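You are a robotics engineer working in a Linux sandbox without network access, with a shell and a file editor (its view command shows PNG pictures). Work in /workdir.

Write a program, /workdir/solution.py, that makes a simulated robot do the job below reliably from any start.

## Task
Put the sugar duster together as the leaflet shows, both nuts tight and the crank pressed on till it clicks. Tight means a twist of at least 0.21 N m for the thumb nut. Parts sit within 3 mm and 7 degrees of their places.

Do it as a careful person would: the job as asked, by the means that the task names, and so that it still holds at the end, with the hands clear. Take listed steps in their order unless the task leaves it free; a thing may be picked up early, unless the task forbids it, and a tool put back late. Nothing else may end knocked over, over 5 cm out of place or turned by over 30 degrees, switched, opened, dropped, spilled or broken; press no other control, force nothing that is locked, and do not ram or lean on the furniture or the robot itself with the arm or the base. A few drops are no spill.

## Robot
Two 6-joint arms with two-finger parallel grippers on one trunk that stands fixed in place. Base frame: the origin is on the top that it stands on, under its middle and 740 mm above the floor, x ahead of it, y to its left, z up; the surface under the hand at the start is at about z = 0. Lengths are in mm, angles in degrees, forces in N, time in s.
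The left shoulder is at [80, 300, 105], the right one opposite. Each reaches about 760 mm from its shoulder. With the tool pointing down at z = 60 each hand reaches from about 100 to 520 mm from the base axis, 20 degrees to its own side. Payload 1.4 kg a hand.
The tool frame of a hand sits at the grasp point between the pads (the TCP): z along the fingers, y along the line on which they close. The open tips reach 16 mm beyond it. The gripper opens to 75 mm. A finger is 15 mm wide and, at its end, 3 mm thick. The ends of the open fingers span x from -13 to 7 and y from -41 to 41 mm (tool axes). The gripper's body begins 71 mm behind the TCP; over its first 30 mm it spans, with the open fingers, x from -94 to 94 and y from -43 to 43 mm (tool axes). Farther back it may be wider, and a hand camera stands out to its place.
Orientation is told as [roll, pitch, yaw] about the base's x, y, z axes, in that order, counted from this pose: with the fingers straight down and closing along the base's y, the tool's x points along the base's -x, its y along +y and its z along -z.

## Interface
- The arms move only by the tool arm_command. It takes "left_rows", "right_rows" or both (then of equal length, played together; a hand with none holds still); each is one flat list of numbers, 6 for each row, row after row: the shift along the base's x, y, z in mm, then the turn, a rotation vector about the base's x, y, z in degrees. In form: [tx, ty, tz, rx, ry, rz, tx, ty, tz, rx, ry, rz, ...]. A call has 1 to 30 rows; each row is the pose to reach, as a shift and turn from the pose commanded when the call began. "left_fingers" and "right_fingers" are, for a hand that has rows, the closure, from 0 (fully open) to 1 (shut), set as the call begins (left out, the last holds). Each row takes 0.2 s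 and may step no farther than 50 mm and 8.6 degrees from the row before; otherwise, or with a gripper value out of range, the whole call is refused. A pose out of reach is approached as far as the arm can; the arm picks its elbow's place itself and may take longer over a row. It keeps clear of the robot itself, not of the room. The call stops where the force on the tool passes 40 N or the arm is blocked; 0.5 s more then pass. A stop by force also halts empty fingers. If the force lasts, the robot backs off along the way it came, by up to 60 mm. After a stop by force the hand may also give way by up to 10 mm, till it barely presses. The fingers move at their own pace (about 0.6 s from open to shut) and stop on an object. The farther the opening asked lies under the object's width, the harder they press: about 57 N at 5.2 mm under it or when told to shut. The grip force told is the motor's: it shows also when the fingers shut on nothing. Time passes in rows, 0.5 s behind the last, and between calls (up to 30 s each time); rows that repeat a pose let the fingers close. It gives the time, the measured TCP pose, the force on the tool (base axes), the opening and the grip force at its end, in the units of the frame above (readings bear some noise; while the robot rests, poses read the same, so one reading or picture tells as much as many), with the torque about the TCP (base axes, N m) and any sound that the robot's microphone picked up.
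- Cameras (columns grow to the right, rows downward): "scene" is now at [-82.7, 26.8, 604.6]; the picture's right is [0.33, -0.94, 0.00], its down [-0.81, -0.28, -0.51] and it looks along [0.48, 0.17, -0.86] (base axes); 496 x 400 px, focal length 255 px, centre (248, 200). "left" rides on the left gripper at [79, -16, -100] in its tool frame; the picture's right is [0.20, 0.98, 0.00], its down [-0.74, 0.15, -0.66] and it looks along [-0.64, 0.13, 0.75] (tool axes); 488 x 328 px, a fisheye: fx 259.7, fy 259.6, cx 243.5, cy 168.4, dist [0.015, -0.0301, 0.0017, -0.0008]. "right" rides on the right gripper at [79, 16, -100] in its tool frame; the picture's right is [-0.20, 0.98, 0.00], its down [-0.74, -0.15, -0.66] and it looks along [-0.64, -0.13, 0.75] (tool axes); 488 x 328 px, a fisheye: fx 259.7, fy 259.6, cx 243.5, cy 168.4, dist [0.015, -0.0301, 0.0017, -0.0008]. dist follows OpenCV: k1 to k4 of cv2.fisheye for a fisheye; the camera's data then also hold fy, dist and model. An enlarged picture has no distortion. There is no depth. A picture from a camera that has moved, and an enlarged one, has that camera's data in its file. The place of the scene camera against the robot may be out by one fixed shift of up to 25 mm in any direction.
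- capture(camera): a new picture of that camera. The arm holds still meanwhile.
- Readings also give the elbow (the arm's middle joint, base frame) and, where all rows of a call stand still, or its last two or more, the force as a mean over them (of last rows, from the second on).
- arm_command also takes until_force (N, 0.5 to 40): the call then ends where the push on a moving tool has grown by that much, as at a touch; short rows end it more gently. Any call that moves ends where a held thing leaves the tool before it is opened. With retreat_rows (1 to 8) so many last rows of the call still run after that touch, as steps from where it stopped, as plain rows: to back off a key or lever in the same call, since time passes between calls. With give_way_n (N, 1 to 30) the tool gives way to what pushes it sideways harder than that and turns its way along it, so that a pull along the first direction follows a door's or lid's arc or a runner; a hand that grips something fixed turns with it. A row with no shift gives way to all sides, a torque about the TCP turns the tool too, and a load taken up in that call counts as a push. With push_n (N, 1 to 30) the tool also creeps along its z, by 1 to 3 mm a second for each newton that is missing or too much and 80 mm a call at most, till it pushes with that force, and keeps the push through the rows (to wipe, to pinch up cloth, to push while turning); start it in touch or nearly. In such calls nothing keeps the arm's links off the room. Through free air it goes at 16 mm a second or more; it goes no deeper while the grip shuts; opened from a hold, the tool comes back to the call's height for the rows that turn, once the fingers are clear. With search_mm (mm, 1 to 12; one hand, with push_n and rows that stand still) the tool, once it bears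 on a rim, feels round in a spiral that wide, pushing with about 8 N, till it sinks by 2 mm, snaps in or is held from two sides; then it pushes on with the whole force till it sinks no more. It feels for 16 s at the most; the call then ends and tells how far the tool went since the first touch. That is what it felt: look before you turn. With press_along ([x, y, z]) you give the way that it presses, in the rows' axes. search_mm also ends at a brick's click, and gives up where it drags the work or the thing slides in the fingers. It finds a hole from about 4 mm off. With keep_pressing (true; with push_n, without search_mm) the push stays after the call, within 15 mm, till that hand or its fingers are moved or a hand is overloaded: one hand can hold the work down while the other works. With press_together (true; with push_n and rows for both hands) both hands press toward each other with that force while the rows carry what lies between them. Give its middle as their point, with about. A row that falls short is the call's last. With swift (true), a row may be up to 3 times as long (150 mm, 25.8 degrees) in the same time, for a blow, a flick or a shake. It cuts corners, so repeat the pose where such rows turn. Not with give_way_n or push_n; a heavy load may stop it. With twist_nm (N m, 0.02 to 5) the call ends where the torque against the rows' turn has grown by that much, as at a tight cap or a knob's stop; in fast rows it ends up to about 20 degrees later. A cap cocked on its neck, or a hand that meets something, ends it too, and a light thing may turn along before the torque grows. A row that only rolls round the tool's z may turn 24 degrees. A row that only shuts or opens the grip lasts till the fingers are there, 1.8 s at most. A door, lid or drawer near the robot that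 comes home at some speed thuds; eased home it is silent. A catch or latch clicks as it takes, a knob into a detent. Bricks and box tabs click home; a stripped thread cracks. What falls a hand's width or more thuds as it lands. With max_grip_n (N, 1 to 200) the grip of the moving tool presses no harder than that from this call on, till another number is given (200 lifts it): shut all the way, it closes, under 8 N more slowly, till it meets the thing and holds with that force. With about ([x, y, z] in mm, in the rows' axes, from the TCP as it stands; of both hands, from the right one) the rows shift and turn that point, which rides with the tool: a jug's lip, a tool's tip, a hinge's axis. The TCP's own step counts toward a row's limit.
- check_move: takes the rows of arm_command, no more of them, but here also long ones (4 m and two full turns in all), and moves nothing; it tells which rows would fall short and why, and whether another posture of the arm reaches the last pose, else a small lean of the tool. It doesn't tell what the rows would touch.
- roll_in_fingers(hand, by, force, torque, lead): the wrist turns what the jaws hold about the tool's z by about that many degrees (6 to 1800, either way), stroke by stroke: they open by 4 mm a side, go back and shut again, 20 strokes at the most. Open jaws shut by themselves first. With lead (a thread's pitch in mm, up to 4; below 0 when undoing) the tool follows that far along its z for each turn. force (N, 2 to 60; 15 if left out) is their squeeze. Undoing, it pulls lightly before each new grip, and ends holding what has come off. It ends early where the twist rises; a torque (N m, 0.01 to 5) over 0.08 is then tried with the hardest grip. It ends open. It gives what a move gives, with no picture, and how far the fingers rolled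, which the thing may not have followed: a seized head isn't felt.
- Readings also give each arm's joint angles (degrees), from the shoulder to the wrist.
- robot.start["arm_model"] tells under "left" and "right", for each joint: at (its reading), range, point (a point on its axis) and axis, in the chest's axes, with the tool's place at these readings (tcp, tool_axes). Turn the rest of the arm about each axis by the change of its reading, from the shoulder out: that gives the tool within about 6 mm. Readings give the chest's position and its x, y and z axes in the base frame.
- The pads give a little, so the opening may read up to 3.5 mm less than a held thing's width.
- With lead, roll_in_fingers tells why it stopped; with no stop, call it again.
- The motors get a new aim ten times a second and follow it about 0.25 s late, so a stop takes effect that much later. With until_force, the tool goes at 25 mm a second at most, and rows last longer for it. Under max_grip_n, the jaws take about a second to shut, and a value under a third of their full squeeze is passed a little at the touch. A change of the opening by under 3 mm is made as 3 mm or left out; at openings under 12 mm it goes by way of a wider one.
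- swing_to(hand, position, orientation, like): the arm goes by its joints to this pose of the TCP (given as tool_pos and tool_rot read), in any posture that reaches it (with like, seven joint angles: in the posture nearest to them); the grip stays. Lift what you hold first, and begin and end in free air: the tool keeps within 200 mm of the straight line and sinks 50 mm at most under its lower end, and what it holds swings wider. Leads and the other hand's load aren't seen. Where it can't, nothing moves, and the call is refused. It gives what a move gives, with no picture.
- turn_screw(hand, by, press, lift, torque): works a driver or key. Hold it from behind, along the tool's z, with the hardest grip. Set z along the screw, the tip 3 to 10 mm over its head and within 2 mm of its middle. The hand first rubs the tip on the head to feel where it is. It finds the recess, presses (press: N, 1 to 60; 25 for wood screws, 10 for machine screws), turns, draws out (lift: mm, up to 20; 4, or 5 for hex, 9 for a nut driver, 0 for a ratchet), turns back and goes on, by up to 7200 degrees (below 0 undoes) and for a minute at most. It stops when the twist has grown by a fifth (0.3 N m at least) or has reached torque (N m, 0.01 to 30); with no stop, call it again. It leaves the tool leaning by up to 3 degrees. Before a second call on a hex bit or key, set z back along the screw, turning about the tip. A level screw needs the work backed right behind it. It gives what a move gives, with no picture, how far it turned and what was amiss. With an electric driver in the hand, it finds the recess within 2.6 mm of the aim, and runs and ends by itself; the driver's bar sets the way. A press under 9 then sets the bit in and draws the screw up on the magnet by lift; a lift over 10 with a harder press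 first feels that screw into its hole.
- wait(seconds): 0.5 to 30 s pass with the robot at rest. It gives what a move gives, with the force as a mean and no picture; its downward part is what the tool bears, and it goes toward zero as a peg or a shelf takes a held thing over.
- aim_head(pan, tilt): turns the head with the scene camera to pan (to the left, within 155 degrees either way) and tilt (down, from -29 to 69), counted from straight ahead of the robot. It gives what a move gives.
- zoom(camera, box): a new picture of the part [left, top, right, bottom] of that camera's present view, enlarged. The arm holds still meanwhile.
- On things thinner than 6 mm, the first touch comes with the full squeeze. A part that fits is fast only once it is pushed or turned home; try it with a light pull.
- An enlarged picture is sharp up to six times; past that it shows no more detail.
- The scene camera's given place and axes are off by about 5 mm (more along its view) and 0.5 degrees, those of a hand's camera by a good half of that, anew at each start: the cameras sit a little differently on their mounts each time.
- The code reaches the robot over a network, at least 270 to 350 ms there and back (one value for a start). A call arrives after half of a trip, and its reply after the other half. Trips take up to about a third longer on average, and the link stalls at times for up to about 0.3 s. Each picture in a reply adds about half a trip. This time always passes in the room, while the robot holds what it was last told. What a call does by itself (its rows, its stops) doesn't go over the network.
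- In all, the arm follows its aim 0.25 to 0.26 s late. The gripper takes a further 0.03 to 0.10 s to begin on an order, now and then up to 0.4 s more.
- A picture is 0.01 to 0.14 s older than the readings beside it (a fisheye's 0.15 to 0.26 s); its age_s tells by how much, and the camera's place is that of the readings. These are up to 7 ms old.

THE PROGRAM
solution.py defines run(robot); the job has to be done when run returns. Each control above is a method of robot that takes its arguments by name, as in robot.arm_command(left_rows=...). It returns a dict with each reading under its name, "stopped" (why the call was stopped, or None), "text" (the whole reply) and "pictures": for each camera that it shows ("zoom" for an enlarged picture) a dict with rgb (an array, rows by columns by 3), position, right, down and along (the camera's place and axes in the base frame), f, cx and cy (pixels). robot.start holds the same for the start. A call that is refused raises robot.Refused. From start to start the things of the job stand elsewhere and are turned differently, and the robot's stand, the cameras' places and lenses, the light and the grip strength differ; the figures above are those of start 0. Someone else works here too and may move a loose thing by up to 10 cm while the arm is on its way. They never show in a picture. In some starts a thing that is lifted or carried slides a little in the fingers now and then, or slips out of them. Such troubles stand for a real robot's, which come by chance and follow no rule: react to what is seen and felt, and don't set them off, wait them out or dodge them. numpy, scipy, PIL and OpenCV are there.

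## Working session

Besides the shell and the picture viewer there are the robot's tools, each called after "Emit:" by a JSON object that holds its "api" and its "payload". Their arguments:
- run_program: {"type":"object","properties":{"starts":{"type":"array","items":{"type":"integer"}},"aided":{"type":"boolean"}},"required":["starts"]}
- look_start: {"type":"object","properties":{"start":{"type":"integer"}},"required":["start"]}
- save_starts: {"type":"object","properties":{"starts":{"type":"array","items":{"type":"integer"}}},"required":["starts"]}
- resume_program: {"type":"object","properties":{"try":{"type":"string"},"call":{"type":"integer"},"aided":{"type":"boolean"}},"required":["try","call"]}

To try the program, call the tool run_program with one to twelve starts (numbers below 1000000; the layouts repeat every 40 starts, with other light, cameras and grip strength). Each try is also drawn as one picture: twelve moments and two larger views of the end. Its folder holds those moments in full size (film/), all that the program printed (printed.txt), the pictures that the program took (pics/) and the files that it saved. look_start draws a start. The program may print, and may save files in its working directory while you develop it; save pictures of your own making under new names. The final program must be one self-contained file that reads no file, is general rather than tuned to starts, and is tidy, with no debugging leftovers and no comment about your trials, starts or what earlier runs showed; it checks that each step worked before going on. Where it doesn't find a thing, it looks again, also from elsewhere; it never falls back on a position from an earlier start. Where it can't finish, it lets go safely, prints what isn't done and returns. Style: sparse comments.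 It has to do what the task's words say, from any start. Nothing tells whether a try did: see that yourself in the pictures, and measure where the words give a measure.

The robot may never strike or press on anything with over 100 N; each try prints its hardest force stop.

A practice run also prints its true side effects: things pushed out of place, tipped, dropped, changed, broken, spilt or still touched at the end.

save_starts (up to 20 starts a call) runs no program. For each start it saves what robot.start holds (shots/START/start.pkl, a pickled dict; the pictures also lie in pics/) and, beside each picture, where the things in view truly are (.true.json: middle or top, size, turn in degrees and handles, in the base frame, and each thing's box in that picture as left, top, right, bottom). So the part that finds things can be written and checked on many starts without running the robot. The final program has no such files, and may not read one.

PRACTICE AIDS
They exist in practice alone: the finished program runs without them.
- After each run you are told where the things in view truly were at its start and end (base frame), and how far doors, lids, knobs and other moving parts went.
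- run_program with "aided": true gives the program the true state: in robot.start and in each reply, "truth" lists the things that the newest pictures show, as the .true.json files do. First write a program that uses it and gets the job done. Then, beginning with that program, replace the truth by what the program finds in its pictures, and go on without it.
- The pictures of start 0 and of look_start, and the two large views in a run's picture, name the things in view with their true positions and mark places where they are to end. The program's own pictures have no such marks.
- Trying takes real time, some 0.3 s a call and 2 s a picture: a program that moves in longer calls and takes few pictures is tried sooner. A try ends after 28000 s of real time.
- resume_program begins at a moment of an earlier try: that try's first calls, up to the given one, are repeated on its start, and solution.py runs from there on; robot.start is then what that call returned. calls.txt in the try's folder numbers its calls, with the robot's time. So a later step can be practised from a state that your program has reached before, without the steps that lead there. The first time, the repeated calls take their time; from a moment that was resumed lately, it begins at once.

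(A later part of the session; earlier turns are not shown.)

Emit:
{"api": "run_program", "payload": {"starts": [1,3,4,6,7,8,9,10,11,13,14,16], "aided": true}}

```text
start 1: the program ran to its end; ended at 364 s after 131 calls; force stops 0; side effects: none; picture: runs/045_start1/film.png
truly, at the start (base frame, mm): duster base middle [346.0, 91.0, 22.0], turned -98.0 degrees; bearing ring middle [272.0, 264.0, 9.0], turned -169.0 degrees; catch pan middle [292.0, 450.0, 16.0], turned -90.0 degrees; wire grid middle [448.0, 450.0, 17.0], turned -90.0 degrees; hopper bridge middle [488.0, -210.0, 17.0], turned -90.0 degrees; square column middle [495.0, 345.0, 66.0], turned -90.0 degrees; square column middle [495.0, 290.0, 66.0], turned -90.0 degrees; spout collar middle [164.0, -352.0, 15.0], turned -79.0 degrees; hopper tube middle [145.0, -144.0, 26.0], turned 131.0 degrees; sieve cup middle [254.0, -250.0, 32.0], turned -13.0 degrees; stirring paddle middle [361.0, -126.0, 49.0], turned -126.0 degrees; hopper lid middle [343.0, -203.0, 12.0], turned 125.0 degrees; shaft bush middle [356.0, -278.0, 14.0], turned -178.0 degrees; thumb nut middle [325.0, 320.0, 11.0], turned -90.0 degrees; thumb nut middle [368.0, 310.0, 11.0], turned 107.0 degrees; crank handle middle [427.0, -180.0, 19.0], turned 86.0 degrees
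truly, at the end (base frame, mm): duster base middle [346.0, 91.0, 22.0], turned -98.0 degrees; bearing ring middle [272.0, 264.0, 9.0], turned -169.0 degrees; catch pan middle [292.0, 450.0, 16.0], turned -90.0 degrees; wire grid middle [448.0, 450.0, 17.0], turned -90.0 degrees; hopper bridge middle [488.0, -210.0, 17.0], turned -90.0 degrees; square column middle [495.0, 345.0, 66.0], turned -90.0 degrees; square column middle [122.0, -101.0, 62.0], turned 90.0 degrees; spout collar middle [164.0, -352.0, 15.0], turned -79.0 degrees; hopper tube middle [145.0, -144.0, 26.0], turned 131.0 degrees; sieve cup middle [254.0, -250.0, 32.0], turned -13.0 degrees; stirring paddle middle [361.0, -126.0, 49.0], turned -126.0 degrees; hopper lid middle [343.0, -203.0, 12.0], turned 125.0 degrees; shaft bush middle [356.0, -278.0, 14.0], turned -178.0 degrees; thumb nut middle [325.0, 320.0, 11.0], turned -90.0 degrees; thumb nut middle [368.0, 310.0, 11.0], turned 107.0 degrees; crank handle middle [427.0, -180.0, 19.0], turned 86.0 degrees
column out
stood up [ 130. -101.    1.]
cpu 77

start 3: the program ran to its end; ended at 735 s after 217 calls; force stops 0; side effects: none; picture: runs/045_start3/film.png
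truly, at the start (base frame, mm): duster base middle [353.0, 97.0, 22.0], turned -89.0 degrees; bearing ring middle [170.0, 285.0, 5.0], turned 141.0 degrees; catch pan middle [300.0, 431.0, 16.0], turned -101.0 degrees; wire grid middle [453.0, 451.0, 17.0], turned -89.0 degrees; hopper bridge middle [488.0, -210.0, 17.0], turned -90.0 degrees; square column middle [501.0, 346.0, 66.0], turned -89.0 degrees; square column middle [502.0, 291.0, 66.0], turned -89.0 degrees; spout collar middle [304.0, -379.0, 15.0], turned 44.0 degrees; hopper tube middle [177.0, -322.0, 26.0], turned -166.0 degrees; sieve cup middle [103.0, -130.0, 28.0], turned 90.0 degrees; stirring paddle middle [352.0, -97.0, 49.0], turned -84.0 degrees; hopper lid middle [333.0, -198.0, 12.0], turned 81.0 degrees; shaft bush middle [425.0, -279.0, 14.0], turned -70.0 degrees; thumb nut middle [332.0, 320.0, 11.0], turned -89.0 degrees; thumb nut middle [445.0, 362.0, 11.0], turned -179.0 degrees; crank handle middle [407.0, -156.0, 19.0], turned -71.0 degrees
truly, at the end (base frame, mm): duster base middle [353.0, 97.0, 22.0], turned -89.0 degrees; bearing ring middle [170.0, 285.0, 5.0], turned 141.0 degrees; catch pan middle [300.0, 431.0, 16.0], turned -101.0 degrees; wire grid middle [453.0, 451.0, 17.0], turned -89.0 degrees; hopper bridge middle [488.0, -210.0, 17.0], turned -90.0 degrees; square column middle [501.0, 346.0, 66.0], turned -89.0 degrees; square column middle [502.0, 291.0, 66.0], turned -89.0 degrees; spout collar middle [304.0, -379.0, 15.0], turned 44.0 degrees; hopper tube middle [177.0, -322.0, 26.0], turned -166.0 degrees; sieve cup middle [103.0, -130.0, 28.0], turned 90.0 degrees; stirring paddle middle [172.0, -30.0, 10.0], turned -147.0 degrees; hopper lid middle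 [333.0, -198.0, 12.0], turned 81.0 degrees; shaft bush middle [425.0, -279.0, 14.0], turned -70.0 degrees; thumb nut middle [332.0, 320.0, 11.0], turned -89.0 degrees; thumb nut middle [445.0, 362.0, 11.0], turned -179.0 degrees; crank handle middle [407.0, -156.0, 19.0], turned -71.0 degrees
paddle out
not found
not found
not found
cpu 285

start 4: the program ran to its end; ended at 390 s after 124 calls; force stops 0; side effects: none; picture: runs/045_start4/film.png
truly, at the start (base frame, mm): duster base middle [373.0, -40.0, 22.0], turned 175.0 degrees; bearing ring middle [138.0, 154.0, 5.0], turned 18.0 degrees; catch pan middle [292.0, 350.0, 16.0], turned -90.0 degrees; wire grid middle [448.0, 350.0, 17.0], turned -90.0 degrees; hopper bridge middle [488.0, -310.0, 17.0], turned -90.0 degrees; square column middle [495.0, 245.0, 66.0], turned -90.0 degrees; square column middle [495.0, 190.0, 66.0], turned -90.0 degrees; spout collar middle [258.0, -225.0, 19.0], turned -90.0 degrees; hopper tube middle [136.0, -415.0, 26.0], turned 136.0 degrees; sieve cup middle [146.0, -227.0, 28.0], turned -177.0 degrees; stirring paddle middle [333.0, -207.0, 49.0], turned 31.0 degrees; hopper lid middle [317.0, -399.0, 12.0], turned -100.0 degrees; shaft bush middle [321.0, -460.0, 10.0], turned 85.0 degrees; thumb nut middle [349.0, 194.0, 11.0], turned -113.0 degrees; thumb nut middle [411.0, 230.0, 11.0], turned -41.0 degrees; crank handle middle [405.0, -409.0, 19.0], turned -44.0 degrees
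truly, at the end (base frame, mm): duster base middle [373.0, -40.0, 22.0], turned 175.0 degrees; bearing ring middle [138.0, 154.0, 5.0], turned 18.0 degrees; catch pan middle [292.0, 350.0, 16.0], turned -90.0 degrees; wire grid middle [448.0, 350.0, 17.0], turned -90.0 degrees; hopper bridge middle [488.0, -310.0, 17.0], turned -90.0 degrees; square column middle [495.0, 245.0, 66.0], turned -90.0 degrees; square column middle [495.0, 190.0, 66.0], turned -90.0 degrees; spout collar middle [258.0, -225.0, 19.0], turned -90.0 degrees; hopper tube middle [158.0, -76.0, 24.0], turned 34.0 degrees; sieve cup middle [146.0, -227.0, 28.0], turned -177.0 degrees; stirring paddle middle [333.0, -207.0, 49.0], turned 31.0 degrees; hopper lid middle [317.0, -399.0, 12.0], turned -100.0 degrees; shaft bush middle [321.0, -460.0, 10.0], turned 85.0 degrees; thumb nut middle [349.0, 194.0, 11.0], turned -113.0 degrees; thumb nut middle [411.0, 230.0, 11.0], turned -41.0 degrees; crank handle middle [405.0, -409.0, 19.0], turned -44.0 degrees
hopper tube out
the hopper tube is not where it was seen
the hopper tube is not where it was seen
the hopper tube is not where it was seen
cpu 101

start 6: the program ran to its end; ended at 365 s after 132 calls; force stops 0; side effects: none; picture: runs/045_start6/film.png
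truly, at the start (base frame, mm): duster base middle [376.0, -213.0, 22.0], turned -108.0 degrees; bearing ring middle [174.0, 55.0, 5.0], turned -154.0 degrees; catch pan middle [292.0, 150.0, 16.0], turned -90.0 degrees; wire grid middle [448.0, 150.0, 17.0], turned -90.0 degrees; hopper bridge middle [488.0, -510.0, 17.0], turned -90.0 degrees; square column middle [495.0, 45.0, 66.0], turned -90.0 degrees; square column middle [495.0, -10.0, 66.0], turned -90.0 degrees; spout collar middle [257.0, -555.0, 19.0], turned -15.0 degrees; hopper tube middle [97.0, -495.0, 26.0], turned -143.0 degrees; sieve cup middle [107.0, -634.0, 28.0], turned 103.0 degrees; stirring paddle middle [419.0, -465.0, 49.0], turned -119.0 degrees; hopper lid middle [335.0, -510.0, 12.0], turned -90.0 degrees; shaft bush middle [323.0, -577.0, 14.0], turned 127.0 degrees; thumb nut middle [341.0, 8.0, 11.0], turned -9.0 degrees; thumb nut middle [434.0, 46.0, 11.0], turned 148.0 degrees; crank handle middle [412.0, -548.0, 19.0], turned 133.0 degrees
truly, at the end (base frame, mm): duster base middle [376.0, -213.0, 22.0], turned -108.0 degrees; bearing ring middle [174.0, 55.0, 5.0], turned -154.0 degrees; catch pan middle [292.0, 150.0, 16.0], turned -90.0 degrees; wire grid middle [448.0, 150.0, 17.0], turned -90.0 degrees; hopper bridge middle [488.0, -510.0, 17.0], turned -90.0 degrees; square column middle [495.0, 45.0, 66.0], turned -90.0 degrees; square column middle [495.0, -10.0, 66.0], turned -90.0 degrees; spout collar middle [257.0, -555.0, 19.0], turned -15.0 degrees; hopper tube middle [97.0, -495.0, 26.0], turned -143.0 degrees; sieve cup middle [115.0, 74.0, 28.0], turned -27.0 degrees; stirring paddle middle [419.0, -465.0, 49.0], turned -119.0 degrees; hopper lid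 middle [335.0, -510.0, 12.0], turned -90.0 degrees; shaft bush middle [323.0, -577.0, 14.0], turned 127.0 degrees; thumb nut middle [341.0, 8.0, 11.0], turned -9.0 degrees; thumb nut middle [434.0, 46.0, 11.0], turned 148.0 degrees; crank handle middle [412.0, -548.0, 19.0], turned 133.0 degrees
sieve cup out
the sieve cup is not where it was seen
not found
not found
cpu 64

start 7: the program ran to its end; ended at 241 s after 80 calls; force stops 0; side effects: none; picture: runs/045_start7/film.png
truly, at the start (base frame, mm): duster base middle [390.0, 173.0, 22.0], turned 178.0 degrees; bearing ring middle [300.0, 391.0, 9.0], turned 132.0 degrees; catch pan middle [283.0, 529.0, 16.0], turned -86.0 degrees; wire grid middle [439.0, 539.0, 17.0], turned -86.0 degrees; hopper bridge middle [488.0, -110.0, 17.0], turned -90.0 degrees; square column middle [492.0, 437.0, 66.0], turned -86.0 degrees; spout collar middle [236.0, -52.0, 19.0], turned -3.0 degrees; hopper tube middle [114.0, -92.0, 26.0], turned 178.0 degrees; sieve cup middle [132.0, -176.0, 28.0], turned -23.0 degrees; stirring paddle middle [335.0, -25.0, 49.0], turned -90.0 degrees; hopper lid middle [335.0, -110.0, 12.0], turned -90.0 degrees; shaft bush middle [295.0, 14.0, 14.0], turned -83.0 degrees; thumb nut middle [361.0, 353.0, 11.0], turned -63.0 degrees; thumb nut middle [402.0, 441.0, 11.0], turned -70.0 degrees; crank handle middle [395.0, -108.0, 19.0], turned 72.0 degrees; pan tray middle [364.0, 474.0, 12.0], turned -86.0 degrees
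truly, at the end (base frame, mm): duster base middle [390.0, 173.0, 22.0], turned 178.0 degrees; bearing ring middle [300.0, 391.0, 9.0], turned 132.0 degrees; catch pan middle [283.0, 529.0, 16.0], turned -86.0 degrees; wire grid middle [439.0, 539.0, 17.0], turned -86.0 degrees; hopper bridge middle [488.0, -110.0, 17.0], turned -90.0 degrees; square column middle [492.0, 437.0, 66.0], turned -86.0 degrees; square column middle [495.0, 382.0, 66.0], turned -86.0 degrees; spout collar middle [236.0, -52.0, 19.0], turned -3.0 degrees; hopper tube middle [114.0, -92.0, 26.0], turned 178.0 degrees; sieve cup middle [132.0, -176.0, 28.0], turned -23.0 degrees; stirring paddle middle [335.0, -25.0, 49.0], turned -90.0 degrees; hopper lid middle [335.0, -110.0, 12.0], turned -90.0 degrees; shaft bush middle [295.0, 14.0, 14.0], turned -83.0 degrees; thumb nut middle [131.0, 52.0, 7.0], turned -120.0 degrees; thumb nut middle [402.0, 441.0, 11.0], turned -70.0 degrees; crank handle middle [395.0, -108.0, 19.0], turned 72.0 degrees
thumb nut out
ValueError('min() iterable argument is empty')
cpu 50

start 8: the program ran to its end; ended at 471 s after 181 calls; force stops 0; side effects: none; picture: runs/045_start8/film.png
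truly, at the start (base frame, mm): duster base middle [344.0, 93.0, 22.0], turned -92.0 degrees; catch pan middle [292.0, 450.0, 16.0], turned -90.0 degrees; wire grid middle [448.0, 450.0, 17.0], turned -90.0 degrees; hopper bridge middle [488.0, -210.0, 17.0], turned -90.0 degrees; square column middle [495.0, 345.0, 66.0], turned -90.0 degrees; square column middle [495.0, 290.0, 66.0], turned -90.0 degrees; spout collar middle [124.0, -141.0, 15.0], turned 42.0 degrees; hopper tube middle [258.0, -210.0, 30.0], turned -90.0 degrees; sieve cup middle [258.0, -295.0, 32.0], turned -90.0 degrees; stirring paddle middle [235.0, -110.0, 49.0], turned -45.0 degrees; hopper lid middle [335.0, -210.0, 12.0], turned -90.0 degrees; shaft bush middle [390.0, -246.0, 14.0], turned 0.0 degrees; thumb nut middle [330.0, 286.0, 11.0], turned 127.0 degrees; thumb nut middle [338.0, 343.0, 11.0], turned 9.0 degrees; crank handle middle [300.0, -110.0, 19.0], turned 104.0 degrees; hopper tray middle [370.0, -210.0, 7.0], turned -90.0 degrees
truly, at the end (base frame, mm): duster base middle [344.0, 93.0, 22.0], turned -92.0 degrees; catch pan middle [292.0, 450.0, 16.0], turned -90.0 degrees; wire grid middle [448.0, 450.0, 17.0], turned -90.0 degrees; hopper bridge middle [488.0, -210.0, 17.0], turned -90.0 degrees; square column middle [495.0, 345.0, 66.0], turned -90.0 degrees; square column middle [495.0, 290.0, 66.0], turned -90.0 degrees; spout collar middle [124.0, -141.0, 15.0], turned 42.0 degrees; hopper tube middle [258.0, -210.0, 30.0], turned -90.0 degrees; sieve cup middle [258.0, -295.0, 32.0], turned -90.0 degrees; stirring paddle middle [235.0, -110.0, 49.0], turned -45.0 degrees; hopper lid middle [335.0, -210.0, 12.0], turned -90.0 degrees; shaft bush middle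 [151.0, 14.0, 10.0], turned -48.0 degrees; thumb nut middle [330.0, 286.0, 11.0], turned 127.0 degrees; thumb nut middle [338.0, 343.0, 11.0], turned 9.0 degrees; crank handle middle [300.0, -110.0, 19.0], turned 104.0 degrees
bush out
not found
not found
not found
cpu 95

start 9: the program ran to its end; ended at 267 s after 104 calls; force stops 0; side effects: none; picture: runs/045_start9/film.png
truly, at the start (base frame, mm): duster base middle [369.0, 190.0, 22.0], turned 21.0 degrees; bearing ring middle [220.0, 393.0, 9.0], turned -26.0 degrees; catch pan middle [293.0, 553.0, 16.0], turned -94.0 degrees; wire grid middle [449.0, 543.0, 17.0], turned -94.0 degrees; hopper bridge middle [488.0, -110.0, 17.0], turned -90.0 degrees; square column middle [489.0, 435.0, 66.0], turned -94.0 degrees; square column middle [485.0, 380.0, 66.0], turned -94.0 degrees; spout collar middle [258.0, -25.0, 19.0], turned -90.0 degrees; hopper tube middle [145.0, -195.0, 26.0], turned -159.0 degrees; sieve cup middle [132.0, -37.0, 28.0], turned 31.0 degrees; stirring paddle middle [334.0, -44.0, 49.0], turned -115.0 degrees; hopper lid middle [335.0, -110.0, 12.0], turned -90.0 degrees; shaft bush middle [417.0, -189.0, 14.0], turned 114.0 degrees; thumb nut middle [359.0, 419.0, 11.0], turned 95.0 degrees; thumb nut middle [420.0, 420.0, 11.0], turned -115.0 degrees; crank handle middle [409.0, -85.0, 19.0], turned -133.0 degrees
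truly, at the end (base frame, mm): duster base middle [369.0, 190.0, 22.0], turned 21.0 degrees; bearing ring middle [220.0, 393.0, 9.0], turned -26.0 degrees; catch pan middle [293.0, 553.0, 16.0], turned -94.0 degrees; wire grid middle [449.0, 543.0, 17.0], turned -94.0 degrees; hopper bridge middle [488.0, -110.0, 17.0], turned -90.0 degrees; square column middle [489.0, 435.0, 66.0], turned -94.0 degrees; square column middle [485.0, 380.0, 66.0], turned -94.0 degrees; spout collar middle [116.0, 91.0, 15.0], turned -149.0 degrees; hopper tube middle [145.0, -195.0, 26.0], turned -159.0 degrees; sieve cup middle [132.0, -37.0, 28.0], turned 31.0 degrees; stirring paddle middle [334.0, -44.0, 49.0], turned -115.0 degrees; hopper lid middle [335.0, -110.0, 12.0], turned -90.0 degrees; shaft bush middle [417.0, -189.0, 14.0], turned 114.0 degrees; thumb nut middle [359.0, 419.0, 11.0], turned 95.0 degrees; thumb nut middle [420.0, 420.0, 11.0], turned -115.0 degrees; crank handle middle [409.0, -85.0, 19.0], turned -133.0 degrees
spout collar out
stood up [104.  89.   0.]
cpu 50

start 10: the program ran to its end; ended at 357 s after 133 calls; force stops 0; side effects: none; picture: runs/045_start10/film.png
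truly, at the start (base frame, mm): duster base middle [380.0, 93.0, 22.0], turned -139.0 degrees; bearing ring middle [169.0, 368.0, 5.0], turned -75.0 degrees; catch pan middle [292.0, 450.0, 16.0], turned -90.0 degrees; wire grid middle [448.0, 450.0, 17.0], turned -90.0 degrees; hopper bridge middle [488.0, -210.0, 17.0], turned -90.0 degrees; square column middle [495.0, 345.0, 66.0], turned -90.0 degrees; square column middle [495.0, 290.0, 66.0], turned -90.0 degrees; spout collar middle [258.0, -125.0, 19.0], turned -90.0 degrees; hopper tube middle [93.0, -136.0, 26.0], turned -134.0 degrees; sieve cup middle [234.0, -303.0, 32.0], turned 58.0 degrees; stirring paddle middle [362.0, -123.0, 49.0], turned -144.0 degrees; hopper lid middle [326.0, -205.0, 12.0], turned -117.0 degrees; shaft bush middle [424.0, -144.0, 14.0], turned -39.0 degrees; thumb nut middle [347.0, 295.0, 11.0], turned -87.0 degrees; thumb nut middle [455.0, 350.0, 11.0], turned -26.0 degrees; crank handle middle [404.0, -242.0, 19.0], turned 115.0 degrees
truly, at the end (base frame, mm): duster base middle [380.0, 93.0, 22.0], turned -139.0 degrees; bearing ring middle [169.0, 368.0, 5.0], turned -75.0 degrees; catch pan middle [292.0, 450.0, 16.0], turned -90.0 degrees; wire grid middle [448.0, 450.0, 17.0], turned -90.0 degrees; hopper bridge middle [488.0, -210.0, 17.0], turned -90.0 degrees; square column middle [495.0, 345.0, 66.0], turned -90.0 degrees; square column middle [138.0, -80.0, 62.0], turned -91.0 degrees; spout collar middle [258.0, -125.0, 19.0], turned -90.0 degrees; hopper tube middle [93.0, -136.0, 26.0], turned -134.0 degrees; sieve cup middle [234.0, -303.0, 32.0], turned 58.0 degrees; stirring paddle middle [362.0, -123.0, 49.0], turned -144.0 degrees; hopper lid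 middle [326.0, -205.0, 12.0], turned -117.0 degrees; shaft bush middle [424.0, -144.0, 14.0], turned -39.0 degrees; thumb nut middle [347.0, 295.0, 11.0], turned -87.0 degrees; thumb nut middle [455.0, 350.0, 11.0], turned -26.0 degrees; crank handle middle [404.0, -242.0, 19.0], turned 115.0 degrees
column in
stood up [129. -79.   1.]
cpu 73

start 11: the program ran to its end; ended at 318 s after 100 calls; force stops 0; side effects: none; picture: runs/045_start11/film.png
truly, at the start (base frame, mm): duster base middle [326.0, 188.0, 22.0], turned -77.0 degrees; bearing ring middle [150.0, 548.0, 5.0], turned 95.0 degrees; catch pan middle [292.0, 550.0, 16.0], turned -90.0 degrees; wire grid middle [447.0, 560.0, 17.0], turned 98.0 degrees; hopper bridge middle [488.0, -110.0, 17.0], turned -90.0 degrees; square column middle [495.0, 445.0, 66.0], turned -90.0 degrees; spout collar middle [136.0, -29.0, 15.0], turned -72.0 degrees; hopper tube middle [122.0, -157.0, 26.0], turned -128.0 degrees; sieve cup middle [287.0, -268.0, 28.0], turned -31.0 degrees; stirring paddle middle [364.0, -8.0, 49.0], turned 160.0 degrees; hopper lid middle [351.0, -137.0, 12.0], turned -91.0 degrees; shaft bush middle [362.0, -198.0, 14.0], turned -23.0 degrees; thumb nut middle [340.0, 405.0, 11.0], turned -72.0 degrees; thumb nut middle [428.0, 409.0, 11.0], turned -127.0 degrees; crank handle middle [410.0, -109.0, 19.0], turned -90.0 degrees; hopper tray middle [370.0, -110.0, 7.0], turned -90.0 degrees
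truly, at the end (base frame, mm): duster base middle [326.0, 188.0, 22.0], turned -77.0 degrees; catch pan middle [292.0, 550.0, 16.0], turned -90.0 degrees; wire grid middle [447.0, 560.0, 17.0], turned 98.0 degrees; hopper bridge middle [488.0, -110.0, 17.0], turned -90.0 degrees; spout collar middle [136.0, -29.0, 15.0], turned -72.0 degrees; hopper tube middle [122.0, -157.0, 26.0], turned -128.0 degrees; sieve cup middle [287.0, -268.0, 28.0], turned -31.0 degrees; stirring paddle middle [157.0, 135.0, 11.0], turned -104.0 degrees; hopper lid middle [351.0, -137.0, 12.0], turned -91.0 degrees; shaft bush middle [362.0, -198.0, 14.0], turned -23.0 degrees; thumb nut middle [340.0, 405.0, 11.0], turned -72.0 degrees; thumb nut middle [428.0, 409.0, 11.0], turned -127.0 degrees; crank handle middle [410.0, -109.0, 19.0], turned -90.0 degrees; hopper tray middle [370.0, -110.0, 7.0], turned -90.0 degrees; pan tray middle [370.0, 490.0, 12.0], turned -90.0 degrees
paddle in
no hand can take the paddle to its place
no hand can take the paddle to its place
no hand can take the paddle to its place
cpu 75

start 13: the program ran to its end; ended at 201 s after 67 calls; force stops 0; side effects: duster nut is still touched; picture: runs/045_start13/film.png
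truly, at the start (base frame, mm): duster base middle [286.0, 144.0, 22.0], turned -93.0 degrees; bearing ring middle [118.0, 425.0, 5.0], turned -96.0 degrees; catch pan middle [246.0, 500.0, 16.0], turned -86.0 degrees; wire grid middle [402.0, 510.0, 17.0], turned -86.0 degrees; hopper bridge middle [438.0, -160.0, 17.0], turned -90.0 degrees; square column middle [456.0, 408.0, 66.0], turned -86.0 degrees; square column middle [459.0, 353.0, 66.0], turned -86.0 degrees; spout collar middle [29.0, -111.0, 15.0], turned -76.0 degrees; hopper tube middle [121.0, -129.0, 26.0], turned 172.0 degrees; sieve cup middle [223.0, -320.0, 28.0], turned -38.0 degrees; stirring paddle middle [318.0, -47.0, 49.0], turned -29.0 degrees; hopper lid middle [285.0, -160.0, 12.0], turned -90.0 degrees; shaft bush middle [319.0, -235.0, 14.0], turned 24.0 degrees; thumb nut middle [320.0, 387.0, 11.0], turned -152.0 degrees; thumb nut middle [388.0, 402.0, 11.0], turned 103.0 degrees; crank handle middle [371.0, -171.0, 19.0], turned 115.0 degrees
truly, at the end (base frame, mm): duster base middle [286.0, 144.0, 22.0], turned -93.0 degrees; bearing ring middle [118.0, 425.0, 5.0], turned -96.0 degrees; catch pan middle [246.0, 500.0, 16.0], turned -86.0 degrees; wire grid middle [402.0, 510.0, 17.0], turned -86.0 degrees; hopper bridge middle [438.0, -160.0, 17.0], turned -90.0 degrees; square column middle [456.0, 408.0, 66.0], turned -86.0 degrees; square column middle [459.0, 353.0, 66.0], turned -86.0 degrees; spout collar middle [29.0, -111.0, 15.0], turned -76.0 degrees; hopper tube middle [121.0, -129.0, 26.0], turned 172.0 degrees; sieve cup middle [223.0, -320.0, 28.0], turned -38.0 degrees; stirring paddle middle [318.0, -47.0, 49.0], turned -29.0 degrees; hopper lid middle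 [285.0, -160.0, 12.0], turned -90.0 degrees; shaft bush middle [319.0, -235.0, 14.0], turned 24.0 degrees; thumb nut middle [318.0, 387.0, 42.0], turned -152.0 degrees; thumb nut middle [388.0, 402.0, 11.0], turned 103.0 degrees; crank handle middle [371.0, -171.0, 19.0], turned 115.0 degrees
thumb nut in
ValueError('min() iterable argument is empty')
cpu 48

start 14: the program ran to its end; ended at 344 s after 132 calls; force stops 0; side effects: none; picture: runs/045_start14/film.png
truly, at the start (base frame, mm): duster base middle [299.0, 74.0, 22.0], turned -87.0 degrees; bearing ring middle [181.0, 304.0, 5.0], turned -168.0 degrees; catch pan middle [292.0, 450.0, 16.0], turned -90.0 degrees; wire grid middle [448.0, 450.0, 17.0], turned -90.0 degrees; hopper bridge middle [488.0, -210.0, 17.0], turned -90.0 degrees; square column middle [495.0, 345.0, 66.0], turned -90.0 degrees; square column middle [495.0, 290.0, 66.0], turned -90.0 degrees; spout collar middle [258.0, -125.0, 19.0], turned -90.0 degrees; hopper tube middle [67.0, -118.0, 26.0], turned 124.0 degrees; sieve cup middle [291.0, -370.0, 28.0], turned 8.0 degrees; stirring paddle middle [335.0, -125.0, 49.0], turned -90.0 degrees; hopper lid middle [335.0, -210.0, 12.0], turned -90.0 degrees; shaft bush middle [370.0, -292.0, 14.0], turned 177.0 degrees; thumb nut middle [399.0, 352.0, 11.0], turned 48.0 degrees; thumb nut middle [375.0, 299.0, 11.0], turned -173.0 degrees; crank handle middle [407.0, -226.0, 19.0], turned -49.0 degrees
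truly, at the end (base frame, mm): duster base middle [299.0, 74.0, 22.0], turned -87.0 degrees; bearing ring middle [181.0, 304.0, 5.0], turned -168.0 degrees; catch pan middle [292.0, 450.0, 16.0], turned -90.0 degrees; wire grid middle [448.0, 450.0, 17.0], turned -90.0 degrees; hopper bridge middle [488.0, -210.0, 17.0], turned -90.0 degrees; square column middle [495.0, 345.0, 66.0], turned -90.0 degrees; square column middle [495.0, 290.0, 66.0], turned -90.0 degrees; spout collar middle [258.0, -125.0, 19.0], turned -90.0 degrees; hopper tube middle [67.0, -118.0, 26.0], turned 124.0 degrees; sieve cup middle [138.0, 63.0, 28.0], turned -1.0 degrees; stirring paddle middle [335.0, -125.0, 49.0], turned -90.0 degrees; hopper lid middle [335.0, -210.0, 12.0], turned -90.0 degrees; shaft bush middle [370.0, -292.0, 14.0], turned 177.0 degrees; thumb nut middle [399.0, 352.0, 11.0], turned 48.0 degrees; thumb nut middle [375.0, 299.0, 11.0], turned -173.0 degrees; crank handle middle [407.0, -226.0, 19.0], turned -49.0 degrees
sieve cup in
stood up [135.  63.   0.]
cpu 61

start 16: the program ran to its end; ended at 322 s after 113 calls; force stops 1, the hardest at 40 N; side effects: none; picture: runs/045_start16/film.png
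truly, at the start (base frame, mm): duster base middle [354.0, 178.0, 22.0], turned -98.0 degrees; bearing ring middle [106.0, 494.0, 5.0], turned 116.0 degrees; catch pan middle [299.0, 538.0, 16.0], turned -90.0 degrees; wire grid middle [455.0, 538.0, 17.0], turned -90.0 degrees; hopper bridge middle [488.0, -110.0, 17.0], turned -90.0 degrees; square column middle [501.0, 432.0, 66.0], turned -90.0 degrees; square column middle [501.0, 377.0, 66.0], turned -90.0 degrees; spout collar middle [234.0, -27.0, 19.0], turned -42.0 degrees; hopper tube middle [258.0, -110.0, 30.0], turned -90.0 degrees; sieve cup middle [144.0, -140.0, 28.0], turned -78.0 degrees; stirring paddle middle [350.0, 5.0, 49.0], turned 115.0 degrees; hopper lid middle [344.0, -81.0, 12.0], turned 6.0 degrees; shaft bush middle [405.0, -259.0, 10.0], turned -161.0 degrees; thumb nut middle [331.0, 408.0, 11.0], turned -90.0 degrees; thumb nut middle [386.0, 437.0, 11.0], turned 42.0 degrees; crank handle middle [410.0, -109.0, 19.0], turned -90.0 degrees
truly, at the end (base frame, mm): duster base middle [354.0, 178.0, 22.0], turned -98.0 degrees; catch pan middle [299.0, 538.0, 16.0], turned -90.0 degrees; wire grid middle [455.0, 538.0, 17.0], turned -90.0 degrees; hopper bridge middle [488.0, -110.0, 17.0], turned -90.0 degrees; square column middle [109.0, -120.0, 8.0], turned 143.0 degrees; square column middle [501.0, 377.0, 66.0], turned -90.0 degrees; spout collar middle [234.0, -27.0, 19.0], turned -42.0 degrees; hopper tube middle [258.0, -110.0, 30.0], turned -90.0 degrees; sieve cup middle [201.0, -320.0, 28.0], turned 43.0 degrees; stirring paddle middle [350.0, 5.0, 49.0], turned 115.0 degrees; hopper lid middle [344.0, -81.0, 12.0], turned 6.0 degrees; shaft bush middle [405.0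, -259.0, 10.0], turned -161.0 degrees; thumb nut middle [331.0, 408.0, 11.0], turned -90.0 degrees; thumb nut middle [386.0, 437.0, 11.0], turned 42.0 degrees; crank handle middle [410.0, -109.0, 19.0], turned -90.0 degrees; hopper tray middle [370.0, -110.0, 7.0], turned -90.0 degrees
column stud
the left arm stopped: stopped in row 9 (left hand): the force on the tool passed its limit at 40 N (the readings are from after the stop); the commanded pose is now the measured one
the column is not where it was seen
no hand can take the column to its place
cpu 76
```

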